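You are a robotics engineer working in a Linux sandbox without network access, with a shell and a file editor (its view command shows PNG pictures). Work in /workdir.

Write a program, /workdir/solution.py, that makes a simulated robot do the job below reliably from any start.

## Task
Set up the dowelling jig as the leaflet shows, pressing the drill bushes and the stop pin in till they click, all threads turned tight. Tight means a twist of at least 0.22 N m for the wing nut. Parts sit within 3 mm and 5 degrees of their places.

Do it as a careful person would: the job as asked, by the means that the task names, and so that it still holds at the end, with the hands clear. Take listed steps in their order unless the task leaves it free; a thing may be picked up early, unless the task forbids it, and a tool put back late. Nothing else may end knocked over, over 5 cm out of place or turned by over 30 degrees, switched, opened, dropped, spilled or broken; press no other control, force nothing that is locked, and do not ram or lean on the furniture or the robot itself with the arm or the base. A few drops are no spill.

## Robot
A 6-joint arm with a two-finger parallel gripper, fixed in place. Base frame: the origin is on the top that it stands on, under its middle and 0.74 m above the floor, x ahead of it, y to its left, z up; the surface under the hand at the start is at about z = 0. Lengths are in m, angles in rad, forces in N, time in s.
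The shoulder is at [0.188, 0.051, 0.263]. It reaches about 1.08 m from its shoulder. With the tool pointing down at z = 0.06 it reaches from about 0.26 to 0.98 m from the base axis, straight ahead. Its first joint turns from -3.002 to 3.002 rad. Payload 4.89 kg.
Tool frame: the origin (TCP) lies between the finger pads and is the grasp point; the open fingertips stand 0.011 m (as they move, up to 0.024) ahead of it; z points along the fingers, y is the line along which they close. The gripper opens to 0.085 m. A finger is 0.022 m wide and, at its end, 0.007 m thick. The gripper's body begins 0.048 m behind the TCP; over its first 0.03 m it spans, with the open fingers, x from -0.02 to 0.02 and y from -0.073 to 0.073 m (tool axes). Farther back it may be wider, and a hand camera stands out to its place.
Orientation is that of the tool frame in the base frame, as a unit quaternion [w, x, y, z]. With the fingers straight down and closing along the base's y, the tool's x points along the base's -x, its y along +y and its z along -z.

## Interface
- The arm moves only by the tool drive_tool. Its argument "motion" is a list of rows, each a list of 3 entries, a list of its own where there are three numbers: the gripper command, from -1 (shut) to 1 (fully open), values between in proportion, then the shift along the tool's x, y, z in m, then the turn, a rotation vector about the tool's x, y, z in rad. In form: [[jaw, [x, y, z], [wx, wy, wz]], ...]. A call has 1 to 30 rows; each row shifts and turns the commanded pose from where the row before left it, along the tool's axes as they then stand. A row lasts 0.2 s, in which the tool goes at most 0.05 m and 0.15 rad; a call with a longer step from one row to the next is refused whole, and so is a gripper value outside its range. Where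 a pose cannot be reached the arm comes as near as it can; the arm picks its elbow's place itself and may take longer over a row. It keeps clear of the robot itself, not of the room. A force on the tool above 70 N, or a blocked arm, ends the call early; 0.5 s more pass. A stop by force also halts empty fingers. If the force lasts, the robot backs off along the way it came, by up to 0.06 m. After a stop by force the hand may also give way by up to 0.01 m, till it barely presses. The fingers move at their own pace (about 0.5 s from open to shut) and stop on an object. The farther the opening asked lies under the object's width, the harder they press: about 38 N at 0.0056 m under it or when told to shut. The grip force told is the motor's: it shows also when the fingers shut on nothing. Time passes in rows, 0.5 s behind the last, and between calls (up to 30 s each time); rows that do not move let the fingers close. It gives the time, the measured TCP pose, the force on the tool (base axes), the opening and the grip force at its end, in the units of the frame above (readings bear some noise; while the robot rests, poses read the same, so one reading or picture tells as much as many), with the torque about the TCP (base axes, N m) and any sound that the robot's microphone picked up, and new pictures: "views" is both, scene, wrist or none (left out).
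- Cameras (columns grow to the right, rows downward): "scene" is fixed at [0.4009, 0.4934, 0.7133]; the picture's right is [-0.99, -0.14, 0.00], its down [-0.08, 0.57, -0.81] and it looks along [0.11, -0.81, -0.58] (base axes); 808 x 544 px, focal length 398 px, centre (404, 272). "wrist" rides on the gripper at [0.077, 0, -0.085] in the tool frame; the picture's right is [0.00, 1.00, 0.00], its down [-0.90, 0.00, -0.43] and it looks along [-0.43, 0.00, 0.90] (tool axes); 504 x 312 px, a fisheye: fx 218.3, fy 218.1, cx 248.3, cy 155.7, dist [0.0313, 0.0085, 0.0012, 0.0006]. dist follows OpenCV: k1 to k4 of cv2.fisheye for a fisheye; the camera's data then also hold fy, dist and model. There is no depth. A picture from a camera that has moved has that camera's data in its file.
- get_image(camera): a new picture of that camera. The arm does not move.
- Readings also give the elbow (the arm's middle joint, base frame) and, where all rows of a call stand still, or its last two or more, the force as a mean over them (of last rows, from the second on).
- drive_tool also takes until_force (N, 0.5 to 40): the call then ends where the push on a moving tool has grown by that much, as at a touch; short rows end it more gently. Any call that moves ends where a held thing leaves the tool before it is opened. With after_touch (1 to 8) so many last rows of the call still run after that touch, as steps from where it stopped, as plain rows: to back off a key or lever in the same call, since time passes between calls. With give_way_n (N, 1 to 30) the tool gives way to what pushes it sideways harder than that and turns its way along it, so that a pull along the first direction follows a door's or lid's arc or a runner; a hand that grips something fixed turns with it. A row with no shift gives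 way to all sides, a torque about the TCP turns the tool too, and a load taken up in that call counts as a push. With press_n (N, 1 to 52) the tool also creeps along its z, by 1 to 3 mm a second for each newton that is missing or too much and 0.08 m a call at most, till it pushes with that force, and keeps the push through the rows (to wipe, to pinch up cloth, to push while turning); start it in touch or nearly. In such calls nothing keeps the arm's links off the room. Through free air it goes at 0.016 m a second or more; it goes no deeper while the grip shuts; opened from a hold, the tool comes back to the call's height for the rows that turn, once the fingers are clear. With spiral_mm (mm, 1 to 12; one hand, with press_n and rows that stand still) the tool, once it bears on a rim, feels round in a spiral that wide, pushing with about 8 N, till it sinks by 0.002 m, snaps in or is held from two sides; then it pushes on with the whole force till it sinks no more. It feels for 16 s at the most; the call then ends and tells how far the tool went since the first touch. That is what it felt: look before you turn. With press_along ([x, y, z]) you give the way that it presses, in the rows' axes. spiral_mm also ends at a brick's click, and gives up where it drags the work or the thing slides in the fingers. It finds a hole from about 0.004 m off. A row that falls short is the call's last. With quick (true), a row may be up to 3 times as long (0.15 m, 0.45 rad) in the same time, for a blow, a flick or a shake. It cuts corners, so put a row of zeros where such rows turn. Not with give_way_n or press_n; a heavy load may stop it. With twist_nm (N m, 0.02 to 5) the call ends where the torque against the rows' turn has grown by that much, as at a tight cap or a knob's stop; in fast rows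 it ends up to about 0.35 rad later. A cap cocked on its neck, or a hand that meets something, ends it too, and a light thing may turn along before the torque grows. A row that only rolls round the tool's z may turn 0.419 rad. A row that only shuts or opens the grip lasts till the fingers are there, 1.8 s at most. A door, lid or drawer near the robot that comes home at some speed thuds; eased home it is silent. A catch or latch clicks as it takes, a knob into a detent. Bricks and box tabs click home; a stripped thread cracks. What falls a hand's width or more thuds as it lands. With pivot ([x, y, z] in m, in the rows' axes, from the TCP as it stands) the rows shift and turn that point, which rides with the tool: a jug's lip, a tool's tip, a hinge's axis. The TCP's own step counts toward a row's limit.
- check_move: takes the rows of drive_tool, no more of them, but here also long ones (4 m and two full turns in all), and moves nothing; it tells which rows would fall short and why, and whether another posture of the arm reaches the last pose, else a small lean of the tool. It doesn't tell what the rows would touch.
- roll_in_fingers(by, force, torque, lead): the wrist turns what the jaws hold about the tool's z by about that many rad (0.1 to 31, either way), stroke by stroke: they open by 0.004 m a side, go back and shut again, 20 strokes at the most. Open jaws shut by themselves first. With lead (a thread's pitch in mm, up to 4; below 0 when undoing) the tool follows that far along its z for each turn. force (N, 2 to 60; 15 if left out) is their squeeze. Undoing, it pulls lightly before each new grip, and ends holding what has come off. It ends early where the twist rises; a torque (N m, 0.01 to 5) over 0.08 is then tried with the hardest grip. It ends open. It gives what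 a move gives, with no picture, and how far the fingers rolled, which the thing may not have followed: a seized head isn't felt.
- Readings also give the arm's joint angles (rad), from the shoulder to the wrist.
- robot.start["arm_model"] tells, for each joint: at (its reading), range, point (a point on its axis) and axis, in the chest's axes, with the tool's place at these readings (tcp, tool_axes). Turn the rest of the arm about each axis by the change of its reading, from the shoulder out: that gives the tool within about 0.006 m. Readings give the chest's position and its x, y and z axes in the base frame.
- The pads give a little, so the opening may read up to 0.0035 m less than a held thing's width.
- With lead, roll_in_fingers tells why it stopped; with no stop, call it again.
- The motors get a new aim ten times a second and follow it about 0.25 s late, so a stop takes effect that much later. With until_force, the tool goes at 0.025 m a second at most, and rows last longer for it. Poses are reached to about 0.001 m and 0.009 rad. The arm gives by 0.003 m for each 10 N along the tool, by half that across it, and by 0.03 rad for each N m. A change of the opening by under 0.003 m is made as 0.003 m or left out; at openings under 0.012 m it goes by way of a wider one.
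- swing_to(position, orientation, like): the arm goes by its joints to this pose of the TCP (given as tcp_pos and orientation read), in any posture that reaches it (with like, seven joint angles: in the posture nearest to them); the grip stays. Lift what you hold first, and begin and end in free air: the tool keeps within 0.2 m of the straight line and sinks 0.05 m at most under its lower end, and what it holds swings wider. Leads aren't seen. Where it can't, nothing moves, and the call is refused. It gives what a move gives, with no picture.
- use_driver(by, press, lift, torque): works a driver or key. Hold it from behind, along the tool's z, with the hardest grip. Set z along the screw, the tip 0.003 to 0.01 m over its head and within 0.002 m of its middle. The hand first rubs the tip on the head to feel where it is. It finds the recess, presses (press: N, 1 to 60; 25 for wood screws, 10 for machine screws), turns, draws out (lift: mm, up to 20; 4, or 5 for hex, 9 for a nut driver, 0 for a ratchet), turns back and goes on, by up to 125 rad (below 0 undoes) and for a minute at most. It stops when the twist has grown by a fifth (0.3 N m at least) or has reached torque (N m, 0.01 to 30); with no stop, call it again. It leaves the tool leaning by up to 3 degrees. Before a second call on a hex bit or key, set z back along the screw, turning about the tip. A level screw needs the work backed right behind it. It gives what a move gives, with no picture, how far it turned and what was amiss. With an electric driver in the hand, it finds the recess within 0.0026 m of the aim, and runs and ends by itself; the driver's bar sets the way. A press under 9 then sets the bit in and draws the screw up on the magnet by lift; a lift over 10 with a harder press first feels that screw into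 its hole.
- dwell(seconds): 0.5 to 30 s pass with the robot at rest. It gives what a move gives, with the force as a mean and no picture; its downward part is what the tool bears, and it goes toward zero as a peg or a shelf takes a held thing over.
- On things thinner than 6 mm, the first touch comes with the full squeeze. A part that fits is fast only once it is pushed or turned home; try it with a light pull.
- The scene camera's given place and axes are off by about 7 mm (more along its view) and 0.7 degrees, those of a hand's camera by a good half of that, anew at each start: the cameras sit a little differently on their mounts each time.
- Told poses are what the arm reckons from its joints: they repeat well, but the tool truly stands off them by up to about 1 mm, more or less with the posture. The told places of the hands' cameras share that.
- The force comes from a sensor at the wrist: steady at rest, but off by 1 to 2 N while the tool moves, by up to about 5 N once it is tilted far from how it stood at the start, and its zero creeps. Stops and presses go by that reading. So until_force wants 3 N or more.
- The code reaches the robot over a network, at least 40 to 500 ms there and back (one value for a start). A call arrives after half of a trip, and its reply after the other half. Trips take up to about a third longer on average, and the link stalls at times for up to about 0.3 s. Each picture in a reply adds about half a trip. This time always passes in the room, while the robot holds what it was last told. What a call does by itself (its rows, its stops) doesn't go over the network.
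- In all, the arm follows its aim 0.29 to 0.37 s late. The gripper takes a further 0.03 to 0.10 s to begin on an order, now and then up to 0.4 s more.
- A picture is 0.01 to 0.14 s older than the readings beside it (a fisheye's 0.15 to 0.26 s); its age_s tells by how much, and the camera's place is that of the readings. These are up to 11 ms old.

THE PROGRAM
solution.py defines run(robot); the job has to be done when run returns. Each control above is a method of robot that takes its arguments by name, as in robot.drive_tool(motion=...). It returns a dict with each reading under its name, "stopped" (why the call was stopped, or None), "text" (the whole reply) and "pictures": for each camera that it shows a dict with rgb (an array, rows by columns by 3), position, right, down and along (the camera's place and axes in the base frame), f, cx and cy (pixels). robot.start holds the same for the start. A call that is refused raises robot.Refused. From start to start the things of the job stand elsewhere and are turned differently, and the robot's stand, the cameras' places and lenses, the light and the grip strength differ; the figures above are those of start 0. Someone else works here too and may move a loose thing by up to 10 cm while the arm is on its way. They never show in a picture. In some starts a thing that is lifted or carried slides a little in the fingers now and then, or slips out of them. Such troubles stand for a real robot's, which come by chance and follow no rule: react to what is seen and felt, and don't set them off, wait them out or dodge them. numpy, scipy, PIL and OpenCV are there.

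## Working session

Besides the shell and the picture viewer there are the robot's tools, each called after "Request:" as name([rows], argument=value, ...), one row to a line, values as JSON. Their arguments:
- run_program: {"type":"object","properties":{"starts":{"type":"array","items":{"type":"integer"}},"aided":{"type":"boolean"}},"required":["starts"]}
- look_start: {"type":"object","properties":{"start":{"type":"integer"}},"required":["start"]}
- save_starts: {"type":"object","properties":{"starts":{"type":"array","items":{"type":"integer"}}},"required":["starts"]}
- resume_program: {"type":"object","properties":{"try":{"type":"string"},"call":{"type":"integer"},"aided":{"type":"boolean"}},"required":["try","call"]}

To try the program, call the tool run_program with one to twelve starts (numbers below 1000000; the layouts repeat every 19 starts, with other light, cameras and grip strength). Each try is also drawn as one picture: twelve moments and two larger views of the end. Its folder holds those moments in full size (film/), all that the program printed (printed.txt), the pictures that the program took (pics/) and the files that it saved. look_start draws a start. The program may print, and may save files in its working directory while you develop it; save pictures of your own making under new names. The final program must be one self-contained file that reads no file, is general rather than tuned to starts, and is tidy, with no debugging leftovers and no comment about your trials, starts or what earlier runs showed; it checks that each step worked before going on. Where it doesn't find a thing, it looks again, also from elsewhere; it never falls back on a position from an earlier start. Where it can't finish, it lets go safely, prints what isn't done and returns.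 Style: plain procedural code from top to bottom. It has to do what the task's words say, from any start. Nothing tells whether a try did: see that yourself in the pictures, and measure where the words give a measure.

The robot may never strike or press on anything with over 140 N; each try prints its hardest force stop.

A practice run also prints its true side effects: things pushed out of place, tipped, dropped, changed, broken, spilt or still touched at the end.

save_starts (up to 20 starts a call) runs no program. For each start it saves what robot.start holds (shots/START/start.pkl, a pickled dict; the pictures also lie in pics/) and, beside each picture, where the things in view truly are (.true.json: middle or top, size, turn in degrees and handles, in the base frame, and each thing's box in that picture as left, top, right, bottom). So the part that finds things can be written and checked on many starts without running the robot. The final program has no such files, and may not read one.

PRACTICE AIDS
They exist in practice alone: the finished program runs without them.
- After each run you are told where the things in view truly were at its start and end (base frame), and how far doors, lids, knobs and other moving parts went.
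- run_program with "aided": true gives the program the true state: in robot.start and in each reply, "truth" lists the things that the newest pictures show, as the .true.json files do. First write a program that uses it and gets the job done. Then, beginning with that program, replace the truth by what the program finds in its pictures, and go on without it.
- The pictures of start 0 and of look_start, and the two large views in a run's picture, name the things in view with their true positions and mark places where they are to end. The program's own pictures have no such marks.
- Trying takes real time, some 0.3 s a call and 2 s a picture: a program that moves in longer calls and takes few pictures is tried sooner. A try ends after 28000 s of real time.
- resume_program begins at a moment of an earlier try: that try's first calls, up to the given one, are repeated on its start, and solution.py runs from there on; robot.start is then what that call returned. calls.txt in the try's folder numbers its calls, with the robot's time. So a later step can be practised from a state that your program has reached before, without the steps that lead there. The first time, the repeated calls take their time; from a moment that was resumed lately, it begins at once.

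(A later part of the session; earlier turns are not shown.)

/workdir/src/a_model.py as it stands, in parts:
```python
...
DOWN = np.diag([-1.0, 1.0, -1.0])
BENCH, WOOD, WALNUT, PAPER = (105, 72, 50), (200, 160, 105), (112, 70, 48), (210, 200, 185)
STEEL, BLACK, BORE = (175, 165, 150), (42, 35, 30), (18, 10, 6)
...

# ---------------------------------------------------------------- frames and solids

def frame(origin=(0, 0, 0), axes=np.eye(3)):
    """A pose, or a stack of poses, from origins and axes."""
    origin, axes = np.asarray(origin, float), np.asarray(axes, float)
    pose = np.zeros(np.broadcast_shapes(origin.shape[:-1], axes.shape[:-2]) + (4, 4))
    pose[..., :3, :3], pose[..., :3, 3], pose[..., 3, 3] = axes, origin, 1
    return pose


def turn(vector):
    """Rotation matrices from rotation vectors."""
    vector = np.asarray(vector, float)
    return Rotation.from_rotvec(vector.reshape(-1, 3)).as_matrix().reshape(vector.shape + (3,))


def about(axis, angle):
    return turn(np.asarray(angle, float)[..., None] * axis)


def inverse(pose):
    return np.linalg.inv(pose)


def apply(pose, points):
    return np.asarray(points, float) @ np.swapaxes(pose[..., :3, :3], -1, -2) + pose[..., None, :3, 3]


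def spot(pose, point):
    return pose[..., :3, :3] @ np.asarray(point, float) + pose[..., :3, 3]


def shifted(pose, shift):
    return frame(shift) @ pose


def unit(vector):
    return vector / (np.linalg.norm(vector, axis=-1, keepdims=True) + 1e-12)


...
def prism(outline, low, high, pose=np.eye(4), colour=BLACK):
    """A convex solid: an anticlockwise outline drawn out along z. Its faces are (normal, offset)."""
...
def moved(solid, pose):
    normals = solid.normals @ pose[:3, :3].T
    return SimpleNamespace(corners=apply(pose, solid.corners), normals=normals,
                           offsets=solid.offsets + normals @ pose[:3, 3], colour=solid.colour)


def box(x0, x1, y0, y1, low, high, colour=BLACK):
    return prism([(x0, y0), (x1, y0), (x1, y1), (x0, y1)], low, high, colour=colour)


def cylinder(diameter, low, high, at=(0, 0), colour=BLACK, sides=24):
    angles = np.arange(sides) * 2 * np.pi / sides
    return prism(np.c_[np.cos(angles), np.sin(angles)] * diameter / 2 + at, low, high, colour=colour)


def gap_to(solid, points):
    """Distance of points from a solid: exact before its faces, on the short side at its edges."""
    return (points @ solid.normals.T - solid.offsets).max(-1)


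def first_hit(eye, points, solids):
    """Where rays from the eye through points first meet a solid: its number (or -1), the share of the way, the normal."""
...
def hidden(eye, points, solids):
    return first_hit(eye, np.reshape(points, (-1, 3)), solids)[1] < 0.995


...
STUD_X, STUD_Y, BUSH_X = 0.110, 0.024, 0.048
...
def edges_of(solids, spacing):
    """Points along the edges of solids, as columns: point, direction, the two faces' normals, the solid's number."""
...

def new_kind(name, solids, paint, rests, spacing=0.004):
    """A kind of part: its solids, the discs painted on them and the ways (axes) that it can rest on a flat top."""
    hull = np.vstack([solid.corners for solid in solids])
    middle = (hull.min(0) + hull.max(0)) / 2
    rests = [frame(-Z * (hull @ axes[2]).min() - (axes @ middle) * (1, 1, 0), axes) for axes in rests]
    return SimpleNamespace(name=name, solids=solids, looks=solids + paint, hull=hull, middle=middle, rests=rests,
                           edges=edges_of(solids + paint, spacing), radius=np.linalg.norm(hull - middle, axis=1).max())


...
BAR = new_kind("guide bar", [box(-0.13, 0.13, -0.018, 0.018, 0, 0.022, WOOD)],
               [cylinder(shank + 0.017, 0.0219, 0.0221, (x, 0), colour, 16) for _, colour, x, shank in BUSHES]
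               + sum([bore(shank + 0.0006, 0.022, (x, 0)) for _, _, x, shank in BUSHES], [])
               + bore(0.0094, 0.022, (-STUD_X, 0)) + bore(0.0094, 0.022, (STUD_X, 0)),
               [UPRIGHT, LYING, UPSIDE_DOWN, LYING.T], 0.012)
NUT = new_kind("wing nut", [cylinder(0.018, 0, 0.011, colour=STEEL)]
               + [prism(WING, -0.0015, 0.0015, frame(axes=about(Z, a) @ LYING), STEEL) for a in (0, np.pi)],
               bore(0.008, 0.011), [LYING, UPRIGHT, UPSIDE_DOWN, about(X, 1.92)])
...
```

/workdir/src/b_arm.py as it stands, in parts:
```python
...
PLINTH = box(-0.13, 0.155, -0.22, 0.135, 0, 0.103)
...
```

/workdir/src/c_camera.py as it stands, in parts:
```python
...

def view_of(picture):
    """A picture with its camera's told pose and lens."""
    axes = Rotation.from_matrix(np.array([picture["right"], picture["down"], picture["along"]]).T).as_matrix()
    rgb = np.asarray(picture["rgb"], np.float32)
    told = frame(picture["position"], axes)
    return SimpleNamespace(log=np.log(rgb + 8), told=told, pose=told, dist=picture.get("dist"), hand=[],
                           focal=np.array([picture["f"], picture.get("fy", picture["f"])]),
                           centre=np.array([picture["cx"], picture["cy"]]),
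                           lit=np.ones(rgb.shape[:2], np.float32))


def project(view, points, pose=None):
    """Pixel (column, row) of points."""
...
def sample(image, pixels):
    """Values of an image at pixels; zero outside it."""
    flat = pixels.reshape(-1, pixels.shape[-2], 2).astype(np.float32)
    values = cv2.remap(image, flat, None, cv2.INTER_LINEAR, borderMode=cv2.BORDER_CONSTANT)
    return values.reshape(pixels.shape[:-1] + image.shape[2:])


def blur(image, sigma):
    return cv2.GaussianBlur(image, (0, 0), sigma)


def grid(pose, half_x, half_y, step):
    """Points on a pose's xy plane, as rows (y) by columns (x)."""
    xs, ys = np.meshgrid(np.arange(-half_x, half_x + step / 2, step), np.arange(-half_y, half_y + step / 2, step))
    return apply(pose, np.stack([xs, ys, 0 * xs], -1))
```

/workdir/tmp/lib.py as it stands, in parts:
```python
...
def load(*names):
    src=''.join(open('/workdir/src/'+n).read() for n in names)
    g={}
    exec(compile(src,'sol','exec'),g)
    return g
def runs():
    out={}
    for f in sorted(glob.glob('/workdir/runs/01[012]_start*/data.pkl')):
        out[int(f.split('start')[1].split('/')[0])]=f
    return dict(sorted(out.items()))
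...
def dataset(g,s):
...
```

```bash
cd /workdir && python3 - <<'EOF'
s=open('src/a_model.py').read()
i=s.index("BENCH, WOOD"); j=s.index("\n\n\n# ---------------------------------------------------------------- frames")
s=s[:i]+'''BENCH, WOOD, WALNUT, PAPER = (90, 65, 45), (165, 125, 85), (105, 70, 50), (200, 190, 180)
STEEL, BLACK, BORE = (175, 165, 150), (50, 45, 40), (8, 5, 3)
RED, YELLOW, BLUE = (165, 55, 42), (195, 155, 42), (70, 95, 140)'''+s[j:]
open('src/a_model.py','w').write(s)
s=open('src/c_camera.py').read()
s=s.replace('''def view_of(picture):''','''def tone(rgb):
    """Colour as lightness, redness and yellowness, in which the light's strength and cast only add an offset."""
    return np.log(np.asarray(rgb, np.float32) + 8) @ np.float32([[0.17, 1.3, 0], [0.17, -1.3, 1], [0.17, 0, -1]])


def view_of(picture):''')
s=s.replace("log=np.log(rgb + 8), told","log=np.log(rgb + 8), tone=blur(tone(rgb), 0.6), told")
open('src/c_camera.py','w').write(s)
EOF
cat > src/f_parts.py <<'EOF'
# ---------------------------------------------------------------- finding the loose parts

def in_sight(view, centre, radius, solids):
    """Those solids that may stand before or behind a ball in this view."""
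    eye = view.pose[:3, 3]
    ray = eye + np.arange(0, np.linalg.norm(centre - eye) + 0.1, 0.01)[:, None] * unit(centre - eye)
    return [solid for solid in solids + view.hand if gap_to(solid, ray).min() < radius + 0.01]


def probes(kind, pose, view, scene):
    """Pairs of points, in the part's frame, to both sides of each edge that the view shows, and their due contrast."""
    eye, edges = view.pose[:3, 3], kind.edges
    sight = unit(spot(inverse(pose), eye) - edges[:, :3])
    facing = np.einsum("nij,nj->ni", edges[:, 6:12].reshape(-1, 2, 3), sight) > 0
    sharp = (edges[:, 6:9] * edges[:, 9:12]).sum(1) < 0.5
    shown = (facing[:, 0] != facing[:, 1]) | (facing.all(1) & sharp)
    edges, sight, facing = edges[shown], sight[shown], facing[shown]
    across = np.cross(edges[:, 3:6], sight)
    length = np.linalg.norm(across, axis=1)
    across = unit(across) * np.sign((across * (edges[:, 6:9] + edges[:, 9:12])).sum(1))[:, None]
    reach = 1.3 * np.linalg.norm(eye - spot(pose, kind.middle)) / view.focal[0]
    pairs = edges[:, :3] + reach * np.array([-across, across])
    solids = [moved(solid, pose) for solid in kind.looks] + scene
    points = apply(pose, pairs.reshape(-1, 3))
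    number, share, normal = (value.reshape((2, -1) + value.shape[1:]) for value in first_hit(eye, points, solids))
    tones = tone([solid.colour for solid in solids] + [BENCH])[number]
    tones[..., 0] -= 0.5 * (1 - np.maximum(normal[..., 2], 0))
    due = tones[0] - tones[1]
    covered = (share < 0.98) & (number != edges[:, 12])
    keep = (number[0] == edges[:, 12]) & ~covered[1] & (sample(view.lit, project(view, points))
                                                       .reshape(2, -1).min(0) > 0.99)
    weight = length * np.minimum(np.linalg.norm(due, axis=1) / 0.4, 1) * keep
    return pairs[:, weight > 0], due[weight > 0], weight[weight > 0]


def match(poses, views, sets):
    """How well the pictures show the due contrasts at each pose, from -1 to 1; hidden edges count as unseen."""
    total, weights = np.zeros(len(poses)), 0.03
    for view, (pairs, due, weight) in zip(views, sets):
        if len(weight):
            tones = sample(view.tone, project(view, apply(poses, pairs.reshape(-1, 3))))
            seen = tones[:, :len(weight)] - tones[:, len(weight):]
            size = np.linalg.norm(due, axis=1)
            total += ((seen * due).sum(-1) / np.sqrt((seen ** 2).sum(-1) + (0.6 * size) ** 2)) @ (weight / size)
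            weights += weight.sum()
    return total / weights


def nudged(pose, centre, moves):
    """The pose after moves (shift and turn about the centre, six numbers each)."""
    return frame(centre + moves[..., :3], turn(moves[..., 3:])) @ shifted(pose, -centre)


def refine(kind, pose, views, solids, freedom):
    """Match and pose after a search along the rows of `freedom`, each a shift and turn of the size expected."""
    scenes = [in_sight(view, spot(pose, kind.middle), kind.radius, solids) for view in views]
    draws = np.random.default_rng(0).normal(size=(8, 40 * len(freedom), len(freedom)))
    for draw, scale in zip(draws, (1, 0.8, 0.6, 0.45, 0.3, 0.2, 0.14, 0.1)):
        sets = [probes(kind, pose, view, scene) for view, scene in zip(views, scenes)]
        moves = np.vstack([np.zeros(6), scale * draw @ freedom])
        scores = match(nudged(pose, spot(pose, kind.middle), moves), views, sets)
        pose = nudged(pose, spot(pose, kind.middle), moves[np.argsort(-scores)[:4]].mean(0))
    return match(pose[None], views, sets)[0], pose


def on_flat(kind, size):
    """The freedom of a part that rests on a flat top."""
    return np.diag([size, size, 0, 0, 0, size / kind.radius])[[0, 1, 5]]


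def in_air(kind, size):
    return np.diag([size] * 3 + [size / kind.radius] * 2 + [size / kind.radius])


def search(kind, place, views, solids, span, rests=None):
    """Match and pose, best first, of a part resting in each of its ways on the flat top through a place."""
    scenes = [in_sight(view, place, kind.radius + span, solids) for view in views]
    step = 0.007 * min(np.linalg.norm(view.pose[:3, 3] - place) for view in views) + 0.0003
    shifts = grid(np.eye(4), span, span, step).reshape(-1, 3)
    shifts = frame(shifts[np.linalg.norm(shifts, axis=1) <= span + step])
    found = []
    for resting in kind.rests if rests is None else rests:
        round_about = abs(resting[2, 2]) > 0.99 and kind not in (NUT, BAR)
        count = 1 if round_about else 96 if kind is BAR else 20
        best = []
        for yaw in np.arange(count) * 2 * np.pi / count:
            pose = frame(place, about(Z, yaw)) @ resting
            scores = match(shifts @ pose, views, [probes(kind, pose, v, scene) for v, scene in zip(views, scenes)])
            best.append((scores.max(), shifts[scores.argmax()] @ pose))
        found.append(refine(kind, max(best, key=first)[1], views, solids, on_flat(kind, step)))
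    return sorted(found, key=first, reverse=True)


def first(entry):
    return entry[0]


EOF
cat > tmp/t_fit.py <<'EOF'
import os; os.environ['OMP_NUM_THREADS']='1'; os.environ['OPENBLAS_NUM_THREADS']='1'
import sys; sys.path.insert(0,'tmp')
from lib import *
g=load('a_model.py','b_arm.py','c_camera.py','d_jig.py','e_move.py','f_parts.py'); globals().update(g)
np.set_printoptions(precision=2,suppress=True,linewidth=200)
rng=np.random.default_rng(0)
res={}
for s in [int(x) for x in sys.argv[1:]] or runs():
    d,job,views,truth=dataset(g,s)
    for k,(kind,pose) in truth.items():
        vs=[views[i] for kk,i in d['close'] if kk==k]
        if not vs: continue
        others=[moved(x,p) for kk,(kd,p) in truth.items() if kk!=k and kd is BAR for x in kd.solids]
        c=spot(pose,kind.middle); t=time.time()
        place=c*(1,1,0)+np.r_[rng.uniform(-.005,.005,2),0]
        f=search(kind,place,vs,job.fixed+others,.01)
        sc,p=f[0]; e=(spot(p,kind.middle)-c)*1000
        ax=0 if kind is BAR else 2
        ang=np.degrees(np.arccos(np.clip(p[:3,ax]@pose[:3,ax],-1,1)))
        t1=time.time()-t
        sc2,p2=refine(kind,p,vs,job.fixed+others,in_air(kind,.001)); e2=(spot(p2,kind.middle)-c)*1000
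        ang2=np.degrees(np.arccos(np.clip(p2[:3,ax]@pose[:3,ax],-1,1)))
        res.setdefault(kind.name,[]).append(np.r_[sc,f[1][0],np.hypot(*e[:2]),ang,sc2,np.hypot(*e2[:2]),e2[2],ang2,t1])
        if np.linalg.norm(e)>1.3 or ang>3 or sc<.45: print(s,kind.name,np.array([x[0] for x in f]),e,round(ang,1))
for k,a in res.items():
    a=np.array(a); print(k,'\n med',np.median(a,0),'\n min',a.min(0),'\n max',a.max(0))
EOF
time python3 tmp/t_fit.py
```

```text
0 red bush [0.56 0.37 0.16 0.15] [-1.39  0.83 -0.  ] 2.2
0 yellow bush [0.54 0.47 0.17 0.14] [-1.45  1.29 -0.  ] 3.3
0 stop pin [0.23 0.18 0.13] [1.39 3.21 0.  ] 17.4
1 guide bar [0.57 0.56 0.16 0.16] [-1.12 -0.9   0.  ] 0.4
1 yellow bush [0.57 0.47 0.16 0.12] [-0.45  0.6   0.  ] 4.5
1 blue bush [0.57 0.24 0.24 0.2 ] [-1.28 -0.62  0.  ] 0.0
1 stop pin [0.41 0.2  0.1 ] [-0.57  0.5   0.  ] 4.1
2 riser [0.53 0.24] [-0.91  1.19 -0.  ] 0.0
2 guide bar [0.63 0.61 0.15 0.15] [-0.98  1.51  0.  ] 0.0
2 yellow bush [0.59 0.42 0.19 0.18] [-0.04  0.93  0.  ] 4.4
2 stop pin [0.42 0.17 0.13] [0.49 1.62 0.  ] 1.4
3 riser [0.56 0.25] [ 0.07 -1.66  0.  ] 0.0
3 guide bar [0.6  0.59 0.18 0.18] [ 1.13 -1.11  0.  ] 0.0
3 red bush [0.59 0.42 0.16 0.16] [-0.29 -1.4  -0.  ] 0.9
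3 yellow bush [0.5  0.42 0.17 0.15] [ 1.47 -0.27  0.  ] 0.5
4 stop pin [0.42 0.18 0.11] [-0.96  0.31 -0.  ] 3.7
5 riser [0.45 0.28] [ 1.05 -1.79  0.  ] 0.0
5 riser [0.52 0.26] [ 1.28 -1.24  0.  ] 0.0
5 guide bar [0.57 0.55 0.16 0.16] [-0.03 -1.95  0.  ] 0.2
5 yellow bush [0.5  0.45 0.18 0.15] [0.1  0.06 0.  ] 4.2
5 blue bush [0.45 0.24 0.2  0.18] [ 0.34 -1.43  0.  ] 0.0
5 stop pin [0.34 0.17 0.17] [-0.11 -1.24  0.  ] 2.5
5 wing nut [0.58 0.46 0.18 0.17] [ 0.55 -1.85  0.  ] 0.0
5 wing nut [0.57 0.42 0.18 0.14] [ 1.08 -0.86  0.  ] 0.0
6 red bush [0.57 0.38 0.16 0.15] [ 0.04 -0.05 -0.  ] 3.4
6 stop pin [0.42 0.19 0.14] [0.28 0.99 0.  ] 0.2
8 stop pin [0.4  0.18 0.17] [ 0.33 -0.94  0.  ] 1.5
9 riser [0.52 0.23] [-0.75  1.42  0.  ] 0.0
9 guide bar [0.63 0.61 0.19 0.19] [-0.94  1.1   0.  ] 1.0
9 red bush [0.57 0.53 0.16 0.13] [-0.1   2.32 -0.  ] 0.5
9 blue bush [0.59 0.23 0.22 0.2 ] [0.04 1.54 0.  ] 0.0
9 stop pin [0.44 0.28 0.18] [-1.5   1.21  0.  ] 0.3
9 wing nut [0.68 0.48 0.16 0.15] [-1.28  1.06  0.  ] 1.1
9 wing nut [0.63 0.6  0.17 0.15] [-0.38  1.79  0.  ] 0.1
10 red bush [0.6  0.33 0.15 0.13] [0.67 1.16 0.  ] 1.2
10 yellow bush [0.51 0.47 0.17 0.13] [0.76 1.46 0.  ] 0.8
10 blue bush [0.54 0.23 0.22 0.21] [0.97 1.14 0.  ] 0.0
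10 stop pin [0.44 0.2  0.11] [ 0.35  1.11 -0.  ] 1.1
10 wing nut [0.57 0.39 0.16 0.13] [0.57 1.26 0.  ] 0.4
12 yellow bush [0.62 0.42 0.19 0.17] [ 0.95 -0.96 -0.  ] 1.3
12 stop pin [0.42 0.2  0.09] [ 0.43 -0.74  0.  ] 1.6
12 wing nut [0.6  0.43 0.15 0.15] [ 0.33 -1.36  0.  ] 1.4
14 yellow bush [0.6  0.51 0.16 0.14] [-0.17  0.28  0.  ] 3.3
15 yellow bush [0.52 0.37 0.15 0.15] [ 0.11 -0.1  -0.  ] 5.9
15 stop pin [0.44 0.28 0.16] [0.65 0.8  0.  ] 1.1
16 yellow bush [0.51 0.33 0.14 0.14] [1.47 0.43 0.  ] 2.7
16 stop pin [0.32 0.18 0.14] [-0.16 -0.26  0.  ] 3.6
17 stop pin [0.4  0.21 0.17] [-0.77 -0.58  0.  ] 0.5
riser 
 med [0.55 0.26 0.56 0.   0.55 0.65 0.13 1.45 0.1 ] 
 min [ 0.45  0.21  0.13  0.    0.47  0.11 -0.92  0.12  0.09] 
 max [0.63 0.32 2.07 0.   0.63 1.95 1.65 6.97 0.1 ]
guide bar 
 med [0.62 0.6  0.71 0.19 0.62 0.75 0.28 0.25 3.47] 
 min [ 0.57  0.52  0.27  0.01  0.57  0.17 -0.86  0.04  3.22] 
 max [0.67 0.65 1.95 1.04 0.67 2.05 0.86 0.98 3.72]
red bush 
 med [0.57 0.45 0.89 1.12 0.58 0.95 0.02 2.37 0.27] 
 min [ 0.52  0.33  0.06  0.01  0.52  0.08 -1.28  0.71  0.24] 
 max [0.62 0.53 2.33 3.4  0.63 2.24 1.69 5.62 0.3 ]
yellow bush 
 med [0.55 0.45 0.84 2.   0.56 0.88 0.19 3.9  0.27] 
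 min [ 0.5   0.33  0.12  0.37  0.5   0.21 -1.25  0.62  0.25] 
 max [0.62 0.52 1.94 5.93 0.62 1.89 1.78 9.26 0.29]
blue bush 
 med [0.54 0.24 0.71 0.   0.58 1.85 0.63 7.44 0.26] 
 min [ 0.45  0.21  0.17  0.    0.49  0.72 -0.47  2.49  0.24] 
 max [0.61 0.33 1.54 0.   0.62 3.05 1.9  9.57 0.28]
stop pin 
 med [ 0.42  0.2   0.97  1.43  0.43  0.99 -0.59  3.62  0.14] 
 min [ 0.23  0.16  0.31  0.14  0.24  0.21 -1.75  0.1   0.13] 
 max [ 0.51  0.28  3.5  17.43  0.51  3.29  2.35 17.23  0.15]
wing nut 
 med [0.6  0.46 0.69 0.34 0.62 0.77 0.87 2.38 0.51] 
 min [ 0.49  0.38  0.23  0.    0.5   0.17 -0.48  0.62  0.41] 
 max [0.7  0.6  1.93 1.7  0.71 1.81 1.82 6.83 0.56]
real	1m58.787s
user	1m58.447s
sys	0m0.303s
```

```bash
cd /workdir && python3 - <<'EOF'
s=open('src/a_model.py').read()
i=s.index("def new_kind(")
s=s[:i]+'''def new_kind(name, solids, paint, rests, signs, spacing=0.004):
    """A kind of part: its solids, the discs painted on them, the ways (axes) that it can rest on a flat top,
    and the blobs (colour, radius, height) by which it catches the eye."""
    hull = np.vstack([solid.corners for solid in solids])
    middle = (hull.min(0) + hull.max(0)) / 2
    rests = [frame(-Z * (hull @ axes[2]).min() - (axes @ middle) * (1, 1, 0), axes) for axes in rests]
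    return SimpleNamespace(name=name, solids=solids, looks=solids + paint, hull=hull, middle=middle, rests=rests,
                           signs=signs, edges=edges_of(solids + paint, spacing), shank=0,
                           radius=np.linalg.norm(hull - middle, axis=1).max())


def bore(diameter, height, at=(0, 0)):
    return [cylinder(diameter, z - 0.0002, z + 0.0002, at, BORE, 12) for z in (0, height)]


def plug_kind(name, colour, shank, head, hollow, signs):
    """A part with a steel shank under a wider head; each is given as (diameter, length)."""
    length = shank[1] + head[1]
    solids = [cylinder(shank[0], 0, shank[1], colour=STEEL), cylinder(head[0], shank[1], length, colour=colour)]
    tipped = about(X, np.arctan2(shank[1], (head[0] - shank[0]) / 2))
    kind = new_kind(name, solids, bore(hollow, length) if hollow else [], [LYING, UPRIGHT, UPSIDE_DOWN, tipped], signs)
    kind.shank = shank[1]
    return kind


UPRIGHT, LYING, UPSIDE_DOWN = about(X, [0, np.pi / 2, np.pi])
BUSHES = [("red", RED, -BUSH_X, 0.012), ("yellow", YELLOW, 0, 0.014), ("blue", BLUE, BUSH_X, 0.016)]
WING = [(0.0075, 0.0015), (0.0115, 0.0015), (0.021, 0.0115), (0.021, 0.021), (0.015, 0.022), (0.0075, 0.0115)]

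RISER = new_kind("riser", [cylinder(0.028, 0, 0.024, colour=WALNUT)], bore(0.009, 0.024), [UPRIGHT, LYING],
                 [(BORE, 0.004, 0.024), (BORE, 0.012, 0.012)])
BAR = new_kind("guide bar", [box(-0.13, 0.13, -0.018, 0.018, 0, 0.022, WOOD)],
               [cylinder(shank + 0.017, 0.0219, 0.0221, (x, 0), colour, 16) for _, colour, x, shank in BUSHES]
               + sum([bore(shank + 0.0006, 0.022, (x, 0)) for _, _, x, shank in BUSHES], [])
               + bore(0.0094, 0.022, (-STUD_X, 0)) + bore(0.0094, 0.022, (STUD_X, 0)),
               [UPRIGHT, LYING, UPSIDE_DOWN, LYING.T], [(YELLOW, 0.015, 0.022)], 0.012)
NUT = new_kind("wing nut", [cylinder(0.018, 0, 0.011, colour=STEEL)]
               + [prism(WING, -0.0015, 0.0015, frame(axes=about(Z, a) @ LYING), STEEL) for a in (0, np.pi)],
               bore(0.008, 0.011), [LYING, UPRIGHT, UPSIDE_DOWN, about(X, 2.15)], [(STEEL, 0.014, 0.009)])
PIN = plug_kind("stop pin", BLACK, (0.01, 0.014), (0.018, 0.024), 0, [(STEEL, 0.005, 0.009), (BLACK, 0.009, 0.012)])
BUSH_KINDS = [plug_kind(name + " bush", colour, (shank, 0.02), (shank + 0.012, 0.012), shank - 0.006,
                        [(colour, 0.011, 0.02)]) for name, colour, _, shank in BUSHES]


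'''
open('src/a_model.py','w').write(s)
s=open('src/f_parts.py').read()
s=s.replace("    length = np.linalg.norm(across, axis=1)\n","    length = np.minimum(np.linalg.norm(across, axis=1), 0.004)\n")
s=s.replace("def match(poses, views, sets):","def match(kind, poses, views, sets):").replace("np.zeros(len(poses)), 0.03","np.zeros(len(poses)), 0.8 * kind.radius * len(views)")
s=s.replace("match(nudged","match(kind, nudged").replace("match(pose[None]","match(kind, pose[None]").replace("scores = match(shifts @ pose, views, [probes(kind, pose, v, scene) for v, scene in zip(views, scenes)])","sets = [probes(kind, pose, view, scene) for view, scene in zip(views, scenes)]\n            scores = match(kind, shifts @ pose, views, sets)")
s=s.replace("solids, span, rests=None):","solids, span):").replace("for resting in kind.rests if rests is None else rests:","for resting in kind.rests + ([frame(-Z * kind.shank)] if kind.shank and place[2] > 0.01 else []):")
s+='''def ground(points, solids):
    """The points lowered onto the low solid or the bench beneath them."""
    heights = np.zeros(points.shape[:-1])
    for solid in solids:
        top = solid.corners[:, 2].max()
        if top < 0.07 and np.ptp(solid.corners[:, :2], axis=0).max() > 0.1:
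            under = gap_to(solid, points * (1, 1, 0) + Z * (top - 0.003)) < 0
            heights[under] = np.maximum(heights[under], top)
    return points * (1, 1, 0) + heights[..., None] * Z


def hints(job, kind, views, solids):
    """Places, the likeliest first, where the views show one of the kind's signs."""
    places = ground(grid(job.jig @ frame((0, -0.04, 0)), 0.66, 0.38, 0.003), solids)
    found = []
    for colour, radius, height in kind.signs:
        due = tone(colour) - tone(BENCH)
        total, weights = np.zeros(places.shape[:2]), np.full(places.shape[:2], 0.15)
        for view in views:
            eye, pixels = view.pose[:3, 3], project(view, places + Z * height)
            distance = np.linalg.norm(places - eye, axis=-1)
            weight = (sample(view.lit, pixels) > 0.99) * (distance < 0.6) * np.minimum(0.35 / distance, 1) ** 3
            weight[weight > 0] *= ~hidden(eye, places[weight > 0] + Z * height, solids)
            levels = np.uint8(np.clip(40 * (view.tone - tone(BENCH)) + 128, 0, 255))
            seen = blur((np.float32(levels) - cv2.medianBlur(levels, 45)) / 40, radius * view.focal[0] / 0.7)
            along = seen @ unit(due)
            blob = along - 0.7 * np.linalg.norm(seen - along[..., None] * unit(due), axis=-1)
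            total += weight * sample(np.float32(blob), pixels)
            weights += weight
        strength = np.float32(total / weights)
        peaks = (strength == cv2.dilate(strength, np.ones((11, 11)))) & (strength > 0.02)
        found += list(enumerate(places[peaks][np.argsort(-strength[peaks])]))
    return [place for _, place in sorted(found, key=first)]


def best_views(views, place, solids, count):
    """The nearest views that show the place."""
    place = place + Z * 0.02
    views = [view for view in views if sample(view.lit, project(view, place[None]))[0] > 0.99
             and not hidden(view.pose[:3, 3], place, solids)[0]]
    return sorted(views, key=lambda view: np.linalg.norm(view.pose[:3, 3] - place))[:count]


'''
open('src/f_parts.py','w').write(s)
EOF
cat > tmp/t_hint.py <<'EOF'
import os; os.environ['OMP_NUM_THREADS']='1'; os.environ['OPENBLAS_NUM_THREADS']='1'
import sys; sys.path.insert(0,'tmp')
from lib import *
g=load('a_model.py','b_arm.py','c_camera.py','d_jig.py','e_move.py','f_parts.py'); globals().update(g)
np.set_printoptions(precision=2,suppress=True,linewidth=200); cv2.setNumThreads(1)
for s in [int(x) for x in sys.argv[1:]] or runs():
    d,job,views,truth=dataset(g,s); vs=views[:d['n1']]; out=[]; t=time.time()
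    solids=job.fixed+[PLINTH]
    for kind in [BAR,RISER,NUT,PIN]+BUSH_KINDS:
        h=np.array(hints(job,kind,vs,solids))
        for k,(kd,pose) in truth.items():
            if kd is kind:
                dist=np.linalg.norm(h[:,:2]-np.array(k[1])[:2],axis=1); r=np.nonzero(dist<.02)[0]
                out.append('%s %s'%(kind.name[:3],'%d(%d)'%(r[0],dist[r[0]]*1000) if len(r) else 'MISS'))
                if kind is BAR: solids=solids+[moved(x,pose) for x in kind.solids]
    print(s,' '.join(out),round(time.time()-t))
EOF
(python3 tmp/t_hint.py 0 1 2 3 4 5 6 7 8 > tmp/o1 &  python3 tmp/t_hint.py 9 10 11 12 13 14 15 16 17 18 > tmp/o2; wait; cat tmp/o1 tmp/o2)
```

```text
0 gui 1(8) ris 15(15) ris 25(17) win 7(14) win 5(11) sto 3(4) red 0(12) yel 0(11) blu 0(5) 8
1 gui 1(8) ris 14(0) ris 4(1) win 10(12) win 5(5) sto 3(1) red 0(11) yel 0(11) blu 0(6) 8
2 gui 1(5) ris 2(2) ris 25(18) win 4(8) win 5(10) sto 5(5) red 0(8) yel 0(11) blu 0(7) 9
3 gui 1(6) ris 27(12) ris 59(18) win 8(9) win 4(8) sto 4(15) red 0(11) yel 0(11) blu 0(6) 8
4 gui 1(11) ris 22(0) ris MISS win 6(9) win 2(14) sto 5(6) red 0(11) yel 0(8) blu 0(2) 8
5 gui 1(12) ris MISS ris MISS win 2(10) win 7(13) sto 5(3) red 0(9) yel 0(8) blu 0(4) 8
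6 gui 1(12) ris 12(0) ris 80(19) win 8(6) win 5(13) sto 5(5) red 0(11) yel 0(11) blu 0(4) 8
7 gui 1(10) ris 17(15) ris 27(18) win 2(9) win 6(13) sto 5(4) red 0(11) yel 0(9) blu 0(5) 8
8 gui 1(9) ris 17(18) ris 6(0) win 6(12) win 4(9) sto 3(4) red 0(12) yel 0(5) blu 0(3) 8
9 gui 1(8) ris 10(2) ris MISS win 4(9) win 3(10) sto 7(5) red 0(15) yel 0(7) blu 0(7) 9
10 gui 1(10) ris 5(15) ris MISS win 5(8) win 7(5) sto 5(2) red 0(13) yel 0(9) blu 0(0) 8
11 gui 1(8) ris 20(0) ris 67(18) win 4(11) win 7(10) sto 5(1) red 0(12) yel 0(9) blu 0(3) 8
12 gui 1(10) ris 49(19) ris MISS win 6(14) win 3(8) sto 5(6) red 0(10) yel 0(11) blu 0(7) 8
13 gui 1(8) ris 28(2) ris 4(1) win 5(11) win 2(1) sto 5(4) red 0(12) yel 0(10) blu 0(3) 8
14 gui 1(8) ris 19(14) ris 64(19) win 4(7) win 2(13) sto 5(3) red 0(11) yel 0(11) blu 0(4) 8
15 gui 1(7) ris 8(19) ris MISS win 2(5) win 5(9) sto 5(2) red 0(11) yel 0(10) blu 0(3) 8
16 gui 1(6) ris 7(18) ris 33(17) win 6(10) win 4(11) sto 5(4) red 0(13) yel 0(10) blu 0(4) 8
17 gui 1(11) ris 17(16) ris 63(17) win 3(14) win 6(12) sto 5(5) red 0(11) yel 0(11) blu 0(7) 8
18 gui 1(2) ris 10(1) ris 15(17) win 5(9) win 3(6) sto 5(5) red 0(10) yel 0(10) blu 0(3) 8
```

```bash
cd /workdir && python3 - <<'EOF'
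s=open('src/f_parts.py').read()
i=s.index("def hints("); j=s.index("def best_views(")
s=s[:i]+'''def roundness(image, sigma):
    """How strongly an image bulges at each point in its flattest direction: edges and lines give nothing."""
    image = blur(np.float32(image), sigma)
    xx, yy, xy = (cv2.Sobel(image, -1, dx, dy, scale=sigma ** 2 / 4) for dx, dy in ((2, 0), (0, 2), (1, 1)))
    return -(xx + yy) / 2 - np.hypot((xx - yy) / 2, xy)


def hints(job, kind, views, solids):
    """Places, the likeliest first, where the views agree on one of the kind's signs."""
    step = 0.0025
    places = ground(grid(job.jig @ frame((0, -0.04, 0)), 0.66, 0.38, step), solids)
    found = []
    for colour, radius, height in kind.signs:
        due = unit(tone(colour) - tone(BENCH))
        total, weights = np.zeros(places.shape[:2]), np.full(places.shape[:2], 0.15)
        for view in views:
            eye, pixels = view.pose[:3, 3], project(view, places + Z * height)
            distance = np.linalg.norm(places - eye, axis=-1)
            weight = (sample(view.lit, pixels) > 0.99) * (distance < 0.55) * (0.3 / distance) ** 2
            weight[weight > 0] *= ~hidden(eye, places[weight > 0] + Z * height, solids)
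            levels = np.uint8(np.clip(40 * (view.tone - tone(BENCH)) + 128, 0, 255))
            seen = (np.float32(levels) - cv2.medianBlur(levels, 45)) / 40
            along = seen @ due
            shows = np.maximum(along - 0.5 * np.linalg.norm(seen - along[..., None] * due, axis=-1), 0)
            blobs = roundness(sample(shows, pixels) * (weight > 0), 0.7 * radius / step)
            total += weight * np.sqrt(np.maximum(blobs, 0))
            weights += weight
        strength = np.float32(total / weights)
        peaks = (strength == cv2.dilate(strength, np.ones((15, 15)))) & (strength > 0.03)
        found += list(enumerate(places[peaks][np.argsort(-strength[peaks])]))
    return [place for _, place in sorted(found, key=first)]


'''+s[j:]
open('src/f_parts.py','w').write(s)
EOF
(python3 tmp/t_hint.py 0 1 2 3 4 5 6 7 8 > tmp/o1 &  python3 tmp/t_hint.py 9 10 11 12 13 14 15 16 17 18 > tmp/o2; wait; cat tmp/o1 tmp/o2)
```

```text
0 gui 1(3) ris 0(2) ris 2(0) win 2(13) win 4(15) sto 0(14) red 0(13) yel 0(13) blu 0(5) 11
1 gui 1(0) ris 2(0) ris 0(1) win 6(13) win 3(13) sto 3(8) red 0(12) yel 0(13) blu 0(7) 10
2 gui 1(4) ris 0(1) ris 4(2) win 5(12) win 7(12) sto 3(8) red 0(10) yel 0(13) blu 0(6) 11
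3 gui 1(0) ris 0(1) ris 16(0) win 9(10) win 3(10) sto 0(12) red 0(10) yel 0(14) blu 0(4) 10
4 gui 1(2) ris 0(1) ris 2(1) win 7(14) win 1(14) sto 3(10) red 0(13) yel 0(12) blu 0(1) 10
5 gui 1(1) ris 4(2) ris 0(1) win 0(13) win 2(15) sto 0(15) red 0(8) yel 0(8) blu 0(3) 11
6 gui 1(1) ris 0(1) ris 4(0) win 5(8) win 1(15) sto 5(7) red 0(14) yel 0(11) blu 0(1) 10
7 gui 1(0) ris 0(1) ris 4(0) win 1(12) win 3(14) sto 5(8) red 0(13) yel 0(13) blu 0(1) 10
8 gui 1(2) ris 2(1) ris 0(2) win 0(14) win 4(11) sto 0(12) red 0(12) yel 0(2) blu 0(6) 10
9 gui 1(1) ris 0(1) ris 4(2) win 5(12) win 2(12) sto 5(7) red 0(14) yel 0(10) blu 0(9) 11
10 gui 1(1) ris 0(0) ris 2(1) win 5(9) win 6(12) sto 0(14) red 0(14) yel 0(13) blu 0(0) 11
11 gui 1(1) ris 0(1) ris 2(0) win 0(14) win 7(10) sto 3(6) red 0(10) yel 0(12) blu 0(1) 10
12 gui 1(3) ris 4(0) ris 2(0) win 0(14) win 1(14) sto 5(11) red 0(13) yel 0(14) blu 0(9) 10
13 gui 1(2) ris 2(1) ris 0(1) win 2(11) win 3(8) sto 3(9) red 0(13) yel 0(10) blu 0(1) 10
14 gui 1(2) ris 0(1) ris 8(1) win 4(8) win 1(16) sto 5(4) red 0(13) yel 0(13) blu 0(3) 10
15 gui 0(0) ris 0(1) ris 10(0) win 3(9) win 7(12) sto 4(13) red 0(14) yel 0(11) blu 0(3) 10
16 gui 0(1) ris 0(2) ris 4(1) win 6(11) win 5(14) sto 0(13) red 0(12) yel 0(12) blu 0(2) 10
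17 gui 1(1) ris 0(1) ris 14(0) win 1(14) win 4(14) sto 3(11) red 0(15) yel 0(13) blu 0(2) 10
18 gui 1(1) ris 0(1) ris 2(1) win 4(13) win 5(11) sto 5(8) red 0(14) yel 0(11) blu 0(2) 10
```

```bash
cd /workdir && cat > tmp/t_sur.py <<'EOF'
import os; os.environ['OMP_NUM_THREADS']='1'; os.environ['OPENBLAS_NUM_THREADS']='1'
import sys; sys.path.insert(0,'tmp')
from lib import *
g=load('a_model.py','b_arm.py','c_camera.py','d_jig.py','e_move.py','f_parts.py'); globals().update(g)
np.set_printoptions(precision=2,suppress=True,linewidth=200); cv2.setNumThreads(1)
for s in [int(x) for x in sys.argv[1:]] or runs():
    d,job,views,truth=dataset(g,s); vs=views[:d['n1']]; out=[]; t=time.time()
    solids=job.fixed+[PLINTH]; known=[]
    for kind in [BAR]+BUSH_KINDS+[NUT,PIN,RISER]:
        h=[p for p in hints(job,kind,vs,solids) if all(gap_to(x,p*(1,1,0)+Z*.01)>.004 for x in known)]
        n={BAR.name:2,RISER.name:16,NUT.name:6,PIN.name:8}.get(kind.name,3)
        res=[]
        for p in h[:n]:
            bv=best_views(vs,p,solids,3)
            if bv: res.append(search(kind,p,bv,solids,.008 if kind is BAR else .018)[0])
        res.sort(key=first,reverse=True)
        tr=[pose for k,(kd,pose) in truth.items() if kd is kind]; o=[]; false=0; got=set()
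        for sc,p in res:
            dd=[np.linalg.norm(spot(p,kind.middle)-spot(q,kind.middle)) for q in tr]; j=int(np.argmin(dd))
            if dd[j]<.02:
                if j not in got:
                    ax=0 if kind is BAR else 2
                    o.append('%.2f(%.0f,%.0f)'%(sc,dd[j]*1000,np.degrees(np.arccos(np.clip(p[:3,ax]@tr[j][:3,ax],-1,1))))); got.add(j)
                    known+=[moved(x,p) for x in kind.solids]
                    if kind is BAR: solids=solids+known
            else: false=max(false,sc)
        out.append('%s %s f%.2f%s|'%(kind.name[:3],' '.join(o),false,' MISS' if len(got)<len(tr) else ''))
    print(s,' '.join(out),round(time.time()-t),flush=True)
EOF
(python3 tmp/t_sur.py 0 1 2 3 4 5 6 7 8 > tmp/o1 &  python3 tmp/t_sur.py 9 10 11 12 13 14 15 16 17 18 > tmp/o2; wait; cat tmp/o1 tmp/o2)
```

```text
0 gui 0.50(1,0) f0.07| red 0.59(2,0) f0.15| yel 0.60(2,1) f0.18| blu 0.53(2,0) f0.17| win 0.66(1,1) 0.60(1,1) f0.48| sto 0.48(2,3) f0.34| ris 0.54(1,0) 0.54(2,0) f0.37| 34
1 gui 0.39(1,0) f0.11| red 0.59(0,2) f0.09| yel 0.60(3,20) f0.18| blu 0.51(1,0) f0.21| win 0.67(1,3) 0.62(1,0) f0.58| sto 0.50(1,1) f0.40| ris 0.57(1,0) 0.56(1,0) f0.38| 35
2 gui 0.50(1,0) f0.10| red 0.59(2,17) f0.17| yel 0.57(1,0) f0.27| blu 0.46(1,0) f0.20| win 0.61(1,1) 0.57(2,33) f0.52| sto 0.50(2,2) f0.36| ris 0.60(1,0) 0.51(1,0) f0.28| 34
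3 gui 0.45(2,0) f0.08| red 0.59(1,0) f0.15| yel 0.54(3,3) f0.19| blu 0.47(1,0) f0.23| win 0.61(2,1) f0.38 MISS| sto 0.52(1,1) f0.28| ris 0.53(2,0) 0.50(3,0) f0.41| 36
4 gui 0.52(1,0) f0.07| red 0.63(3,17) f0.18| yel 0.58(1,4) f0.16| blu 0.52(1,0) f0.25| win 0.68(1,1) 0.63(1,1) f0.49| sto 0.54(1,2) f0.30| ris 0.54(1,0) 0.44(2,0) f0.30| 34
5 gui 0.35(2,0) f0.08| red 0.48(1,1) f0.13| yel 0.51(0,3) f0.14| blu 0.46(1,0) f0.23| win 0.56(1,2) 0.52(2,2) f0.41| sto 0.50(1,1) f0.29| ris 0.50(2,0) 0.50(2,0) f0.35| 34
6 gui 0.54(1,0) f0.10| red 0.63(0,1) f0.13| yel 0.61(1,4) f0.17| blu 0.57(1,0) f0.36| win 0.69(1,1) 0.63(1,0) f0.43| sto 0.49(2,2) f0.28| ris 0.54(1,0) 0.50(1,0) f0.29| 34
7 gui 0.43(0,0) f0.08| red 0.55(0,2) f0.11| yel 0.56(3,17) f0.12| blu 0.51(0,0) f0.28| win 0.56(1,0) 0.56(1,2) f0.48| sto 0.53(1,1) f0.27| ris 0.53(1,0) 0.50(1,0) f0.40| 33
8 gui 0.46(1,0) f0.06| red 0.57(1,1) f0.05| yel 0.40(1,0) f0.16| blu 0.53(1,0) f0.30| win 0.62(1,1) 0.61(1,0) f0.63| sto 0.50(2,2) f0.33| ris 0.56(1,0) 0.55(0,0) f0.37| 32
9 gui 0.50(2,1) f0.06| red 0.60(3,1) f0.14| yel 0.60(2,1) f0.15| blu 0.55(2,0) f0.31| win 0.62(1,2) 0.61(1,0) f0.47| sto 0.50(2,0) f0.27| ris 0.52(1,0) 0.45(2,0) f0.34| 35
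10 gui 0.47(1,0) f0.05| red 0.59(1,0) f0.14| yel 0.52(1,2) f0.14| blu 0.50(1,0) f0.17| win 0.59(2,0) 0.58(1,1) f0.55| sto 0.50(1,1) f0.25| ris 0.57(0,0) 0.56(0,0) f0.26| 35
11 gui 0.47(1,0) f0.06| red 0.57(2,1) f0.16| yel 0.59(1,0) f0.37| blu 0.55(1,0) f0.25| win 0.67(1,1) 0.61(0,3) f0.52| sto 0.54(1,2) f0.25| ris 0.53(1,0) 0.47(1,0) f0.32| 33
12 gui 0.47(1,0) f0.07| red 0.58(2,1) f0.07| yel 0.61(2,2) f0.27| blu 0.53(2,0) f0.27| win 0.63(1,1) 0.63(2,0) f0.37| sto 0.48(2,1) f0.32| ris 0.50(1,0) 0.41(3,0) f0.34| 35
13 gui 0.48(1,0) f0.10| red 0.59(1,2) f0.15| yel 0.54(1,4) f0.20| blu 0.54(1,0) f0.22| win 0.65(1,2) 0.61(1,2) f0.40| sto 0.54(2,1) f0.34| ris 0.53(1,0) 0.47(1,0) f0.31| 34
14 gui 0.46(1,1) f0.08| red 0.61(3,17) f0.16| yel 0.61(1,0) f0.16| blu 0.55(1,0) f0.23| win 0.66(0,0) 0.66(1,1) f0.61| sto 0.56(1,2) f0.27| ris 0.56(1,0) 0.50(1,0) f0.35| 36
15 gui 0.39(0,0) f0.10| red 0.58(1,1) f0.14| yel 0.54(4,19) f0.14| blu 0.48(1,0) f0.29| win 0.56(1,1) 0.55(1,1) f0.55| sto 0.50(1,0) f0.27| ris 0.45(0,0) 0.42(1,0) f0.35| 33
16 gui 0.48(1,0) f0.06| red 0.57(1,1) f0.16| yel 0.60(1,1) f0.18| blu 0.55(1,0) f0.25| win 0.67(1,2) 0.58(1,1) f0.50| sto 0.48(1,0) f0.28| ris 0.54(0,0) 0.52(1,0) f0.25| 34
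17 gui 0.47(0,0) f0.08| red 0.63(1,1) f0.10| yel 0.57(1,5) f0.16| blu 0.52(1,0) f0.40| win 0.68(1,1) 0.64(1,0) f0.60| sto 0.44(1,2) f0.40| ris 0.53(1,0) 0.49(1,0) f0.30| 33
18 gui 0.41(1,0) f0.08| red 0.53(1,0) f0.06| yel 0.57(1,1) f0.12| blu 0.53(0,0) f0.23| win 0.53(1,2) 0.48(3,33) f0.43| sto 0.53(0,0) f0.29| ris 0.55(0,0) 0.50(1,0) f0.28| 33
```

```bash
cd /workdir && sed -e 's/else: false=max(false,sc)/else:\n                false=max(false,sc)\n                if sc>.36: print("   F",kind.name,round(sc,2),spot(inverse(job.jig)@p,kind.middle)*1000,p[2,2].round(2),min(dd).round(3))/' tmp/t_sur.py > tmp/t_sur2.py; (python3 tmp/t_sur2.py 1 3 8 > tmp/o1 &  python3 tmp/t_sur2.py 14 17 15 > tmp/o2; wait; cat tmp/o1 tmp/o2)
```

```text
   F wing nut 0.58 [-71.09 155.09   7.53] -0.55 0.221
   F stop pin 0.4 [-56.73 310.62  10.03] 0.27 0.563
   F riser 0.38 [337.82 162.69  14.  ] 0.0 0.495
   F riser 0.36 [338.82 162.99  14.  ] 0.0 0.496
1 gui 0.39(1,0) f0.11| red 0.59(0,2) f0.09| yel 0.60(3,20) f0.18| blu 0.51(1,0) f0.21| win 0.67(1,3) 0.62(1,0) f0.58| sto 0.50(1,1) f0.40| ris 0.57(1,0) 0.56(1,0) f0.38| 33
   F wing nut 0.38 [139.27 197.74   9.  ] 0.0 0.549
   F riser 0.41 [243.16 102.06  14.  ] 0.0 0.49
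3 gui 0.45(2,0) f0.08| red 0.59(1,0) f0.15| yel 0.54(3,3) f0.19| blu 0.47(1,0) f0.23| win 0.61(2,1) f0.38 MISS| sto 0.52(1,1) f0.28| ris 0.53(2,0) 0.50(3,0) f0.41| 35
   F wing nut 0.63 [166.5  229.81   7.53] -0.55 0.48
   F wing nut 0.39 [-231.3   145.34    7.53] -0.55 0.144
   F riser 0.37 [176.13 -45.65  14.  ] 0.0 0.407
   F riser 0.37 [175.9  -45.68  14.  ] 0.0 0.407
8 gui 0.46(1,0) f0.06| red 0.57(1,1) f0.05| yel 0.40(1,0) f0.16| blu 0.53(1,0) f0.30| win 0.62(1,1) 0.61(1,0) f0.63| sto 0.50(2,2) f0.33| ris 0.56(1,0) 0.55(0,0) f0.37| 35
   F wing nut 0.61 [ 90.04 216.73   7.53] -0.55 0.316
   F wing nut 0.48 [-306.34  155.59    7.53] -0.55 0.099
14 gui 0.46(1,1) f0.08| red 0.61(3,17) f0.16| yel 0.61(1,0) f0.16| blu 0.55(1,0) f0.23| win 0.66(0,0) 0.66(1,1) f0.61| sto 0.56(1,2) f0.27| ris 0.56(1,0) 0.50(1,0) f0.35| 37
   F blue bush 0.4 [ 96.13 310.14  12.26] 0.29 0.518
   F wing nut 0.6 [ 63.   156.85   7.53] -0.55 0.336
   F stop pin 0.4 [ 94.53 323.05  10.03] 0.27 0.222
17 gui 0.47(0,0) f0.08| red 0.63(1,1) f0.10| yel 0.57(1,5) f0.16| blu 0.52(1,0) f0.40| win 0.68(1,1) 0.64(1,0) f0.60| sto 0.44(1,2) f0.40| ris 0.53(1,0) 0.49(1,0) f0.30| 34
   F wing nut 0.55 [182.09 247.37   7.53] -0.55 0.483
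   F wing nut 0.48 [-220.29  220.03    7.53] -0.55 0.227
15 gui 0.39(0,0) f0.10| red 0.58(1,1) f0.14| yel 0.54(4,19) f0.14| blu 0.48(1,0) f0.29| win 0.56(1,1) 0.55(1,1) f0.55| sto 0.50(1,0) f0.27| ris 0.45(0,0) 0.42(1,0) f0.35| 36
```

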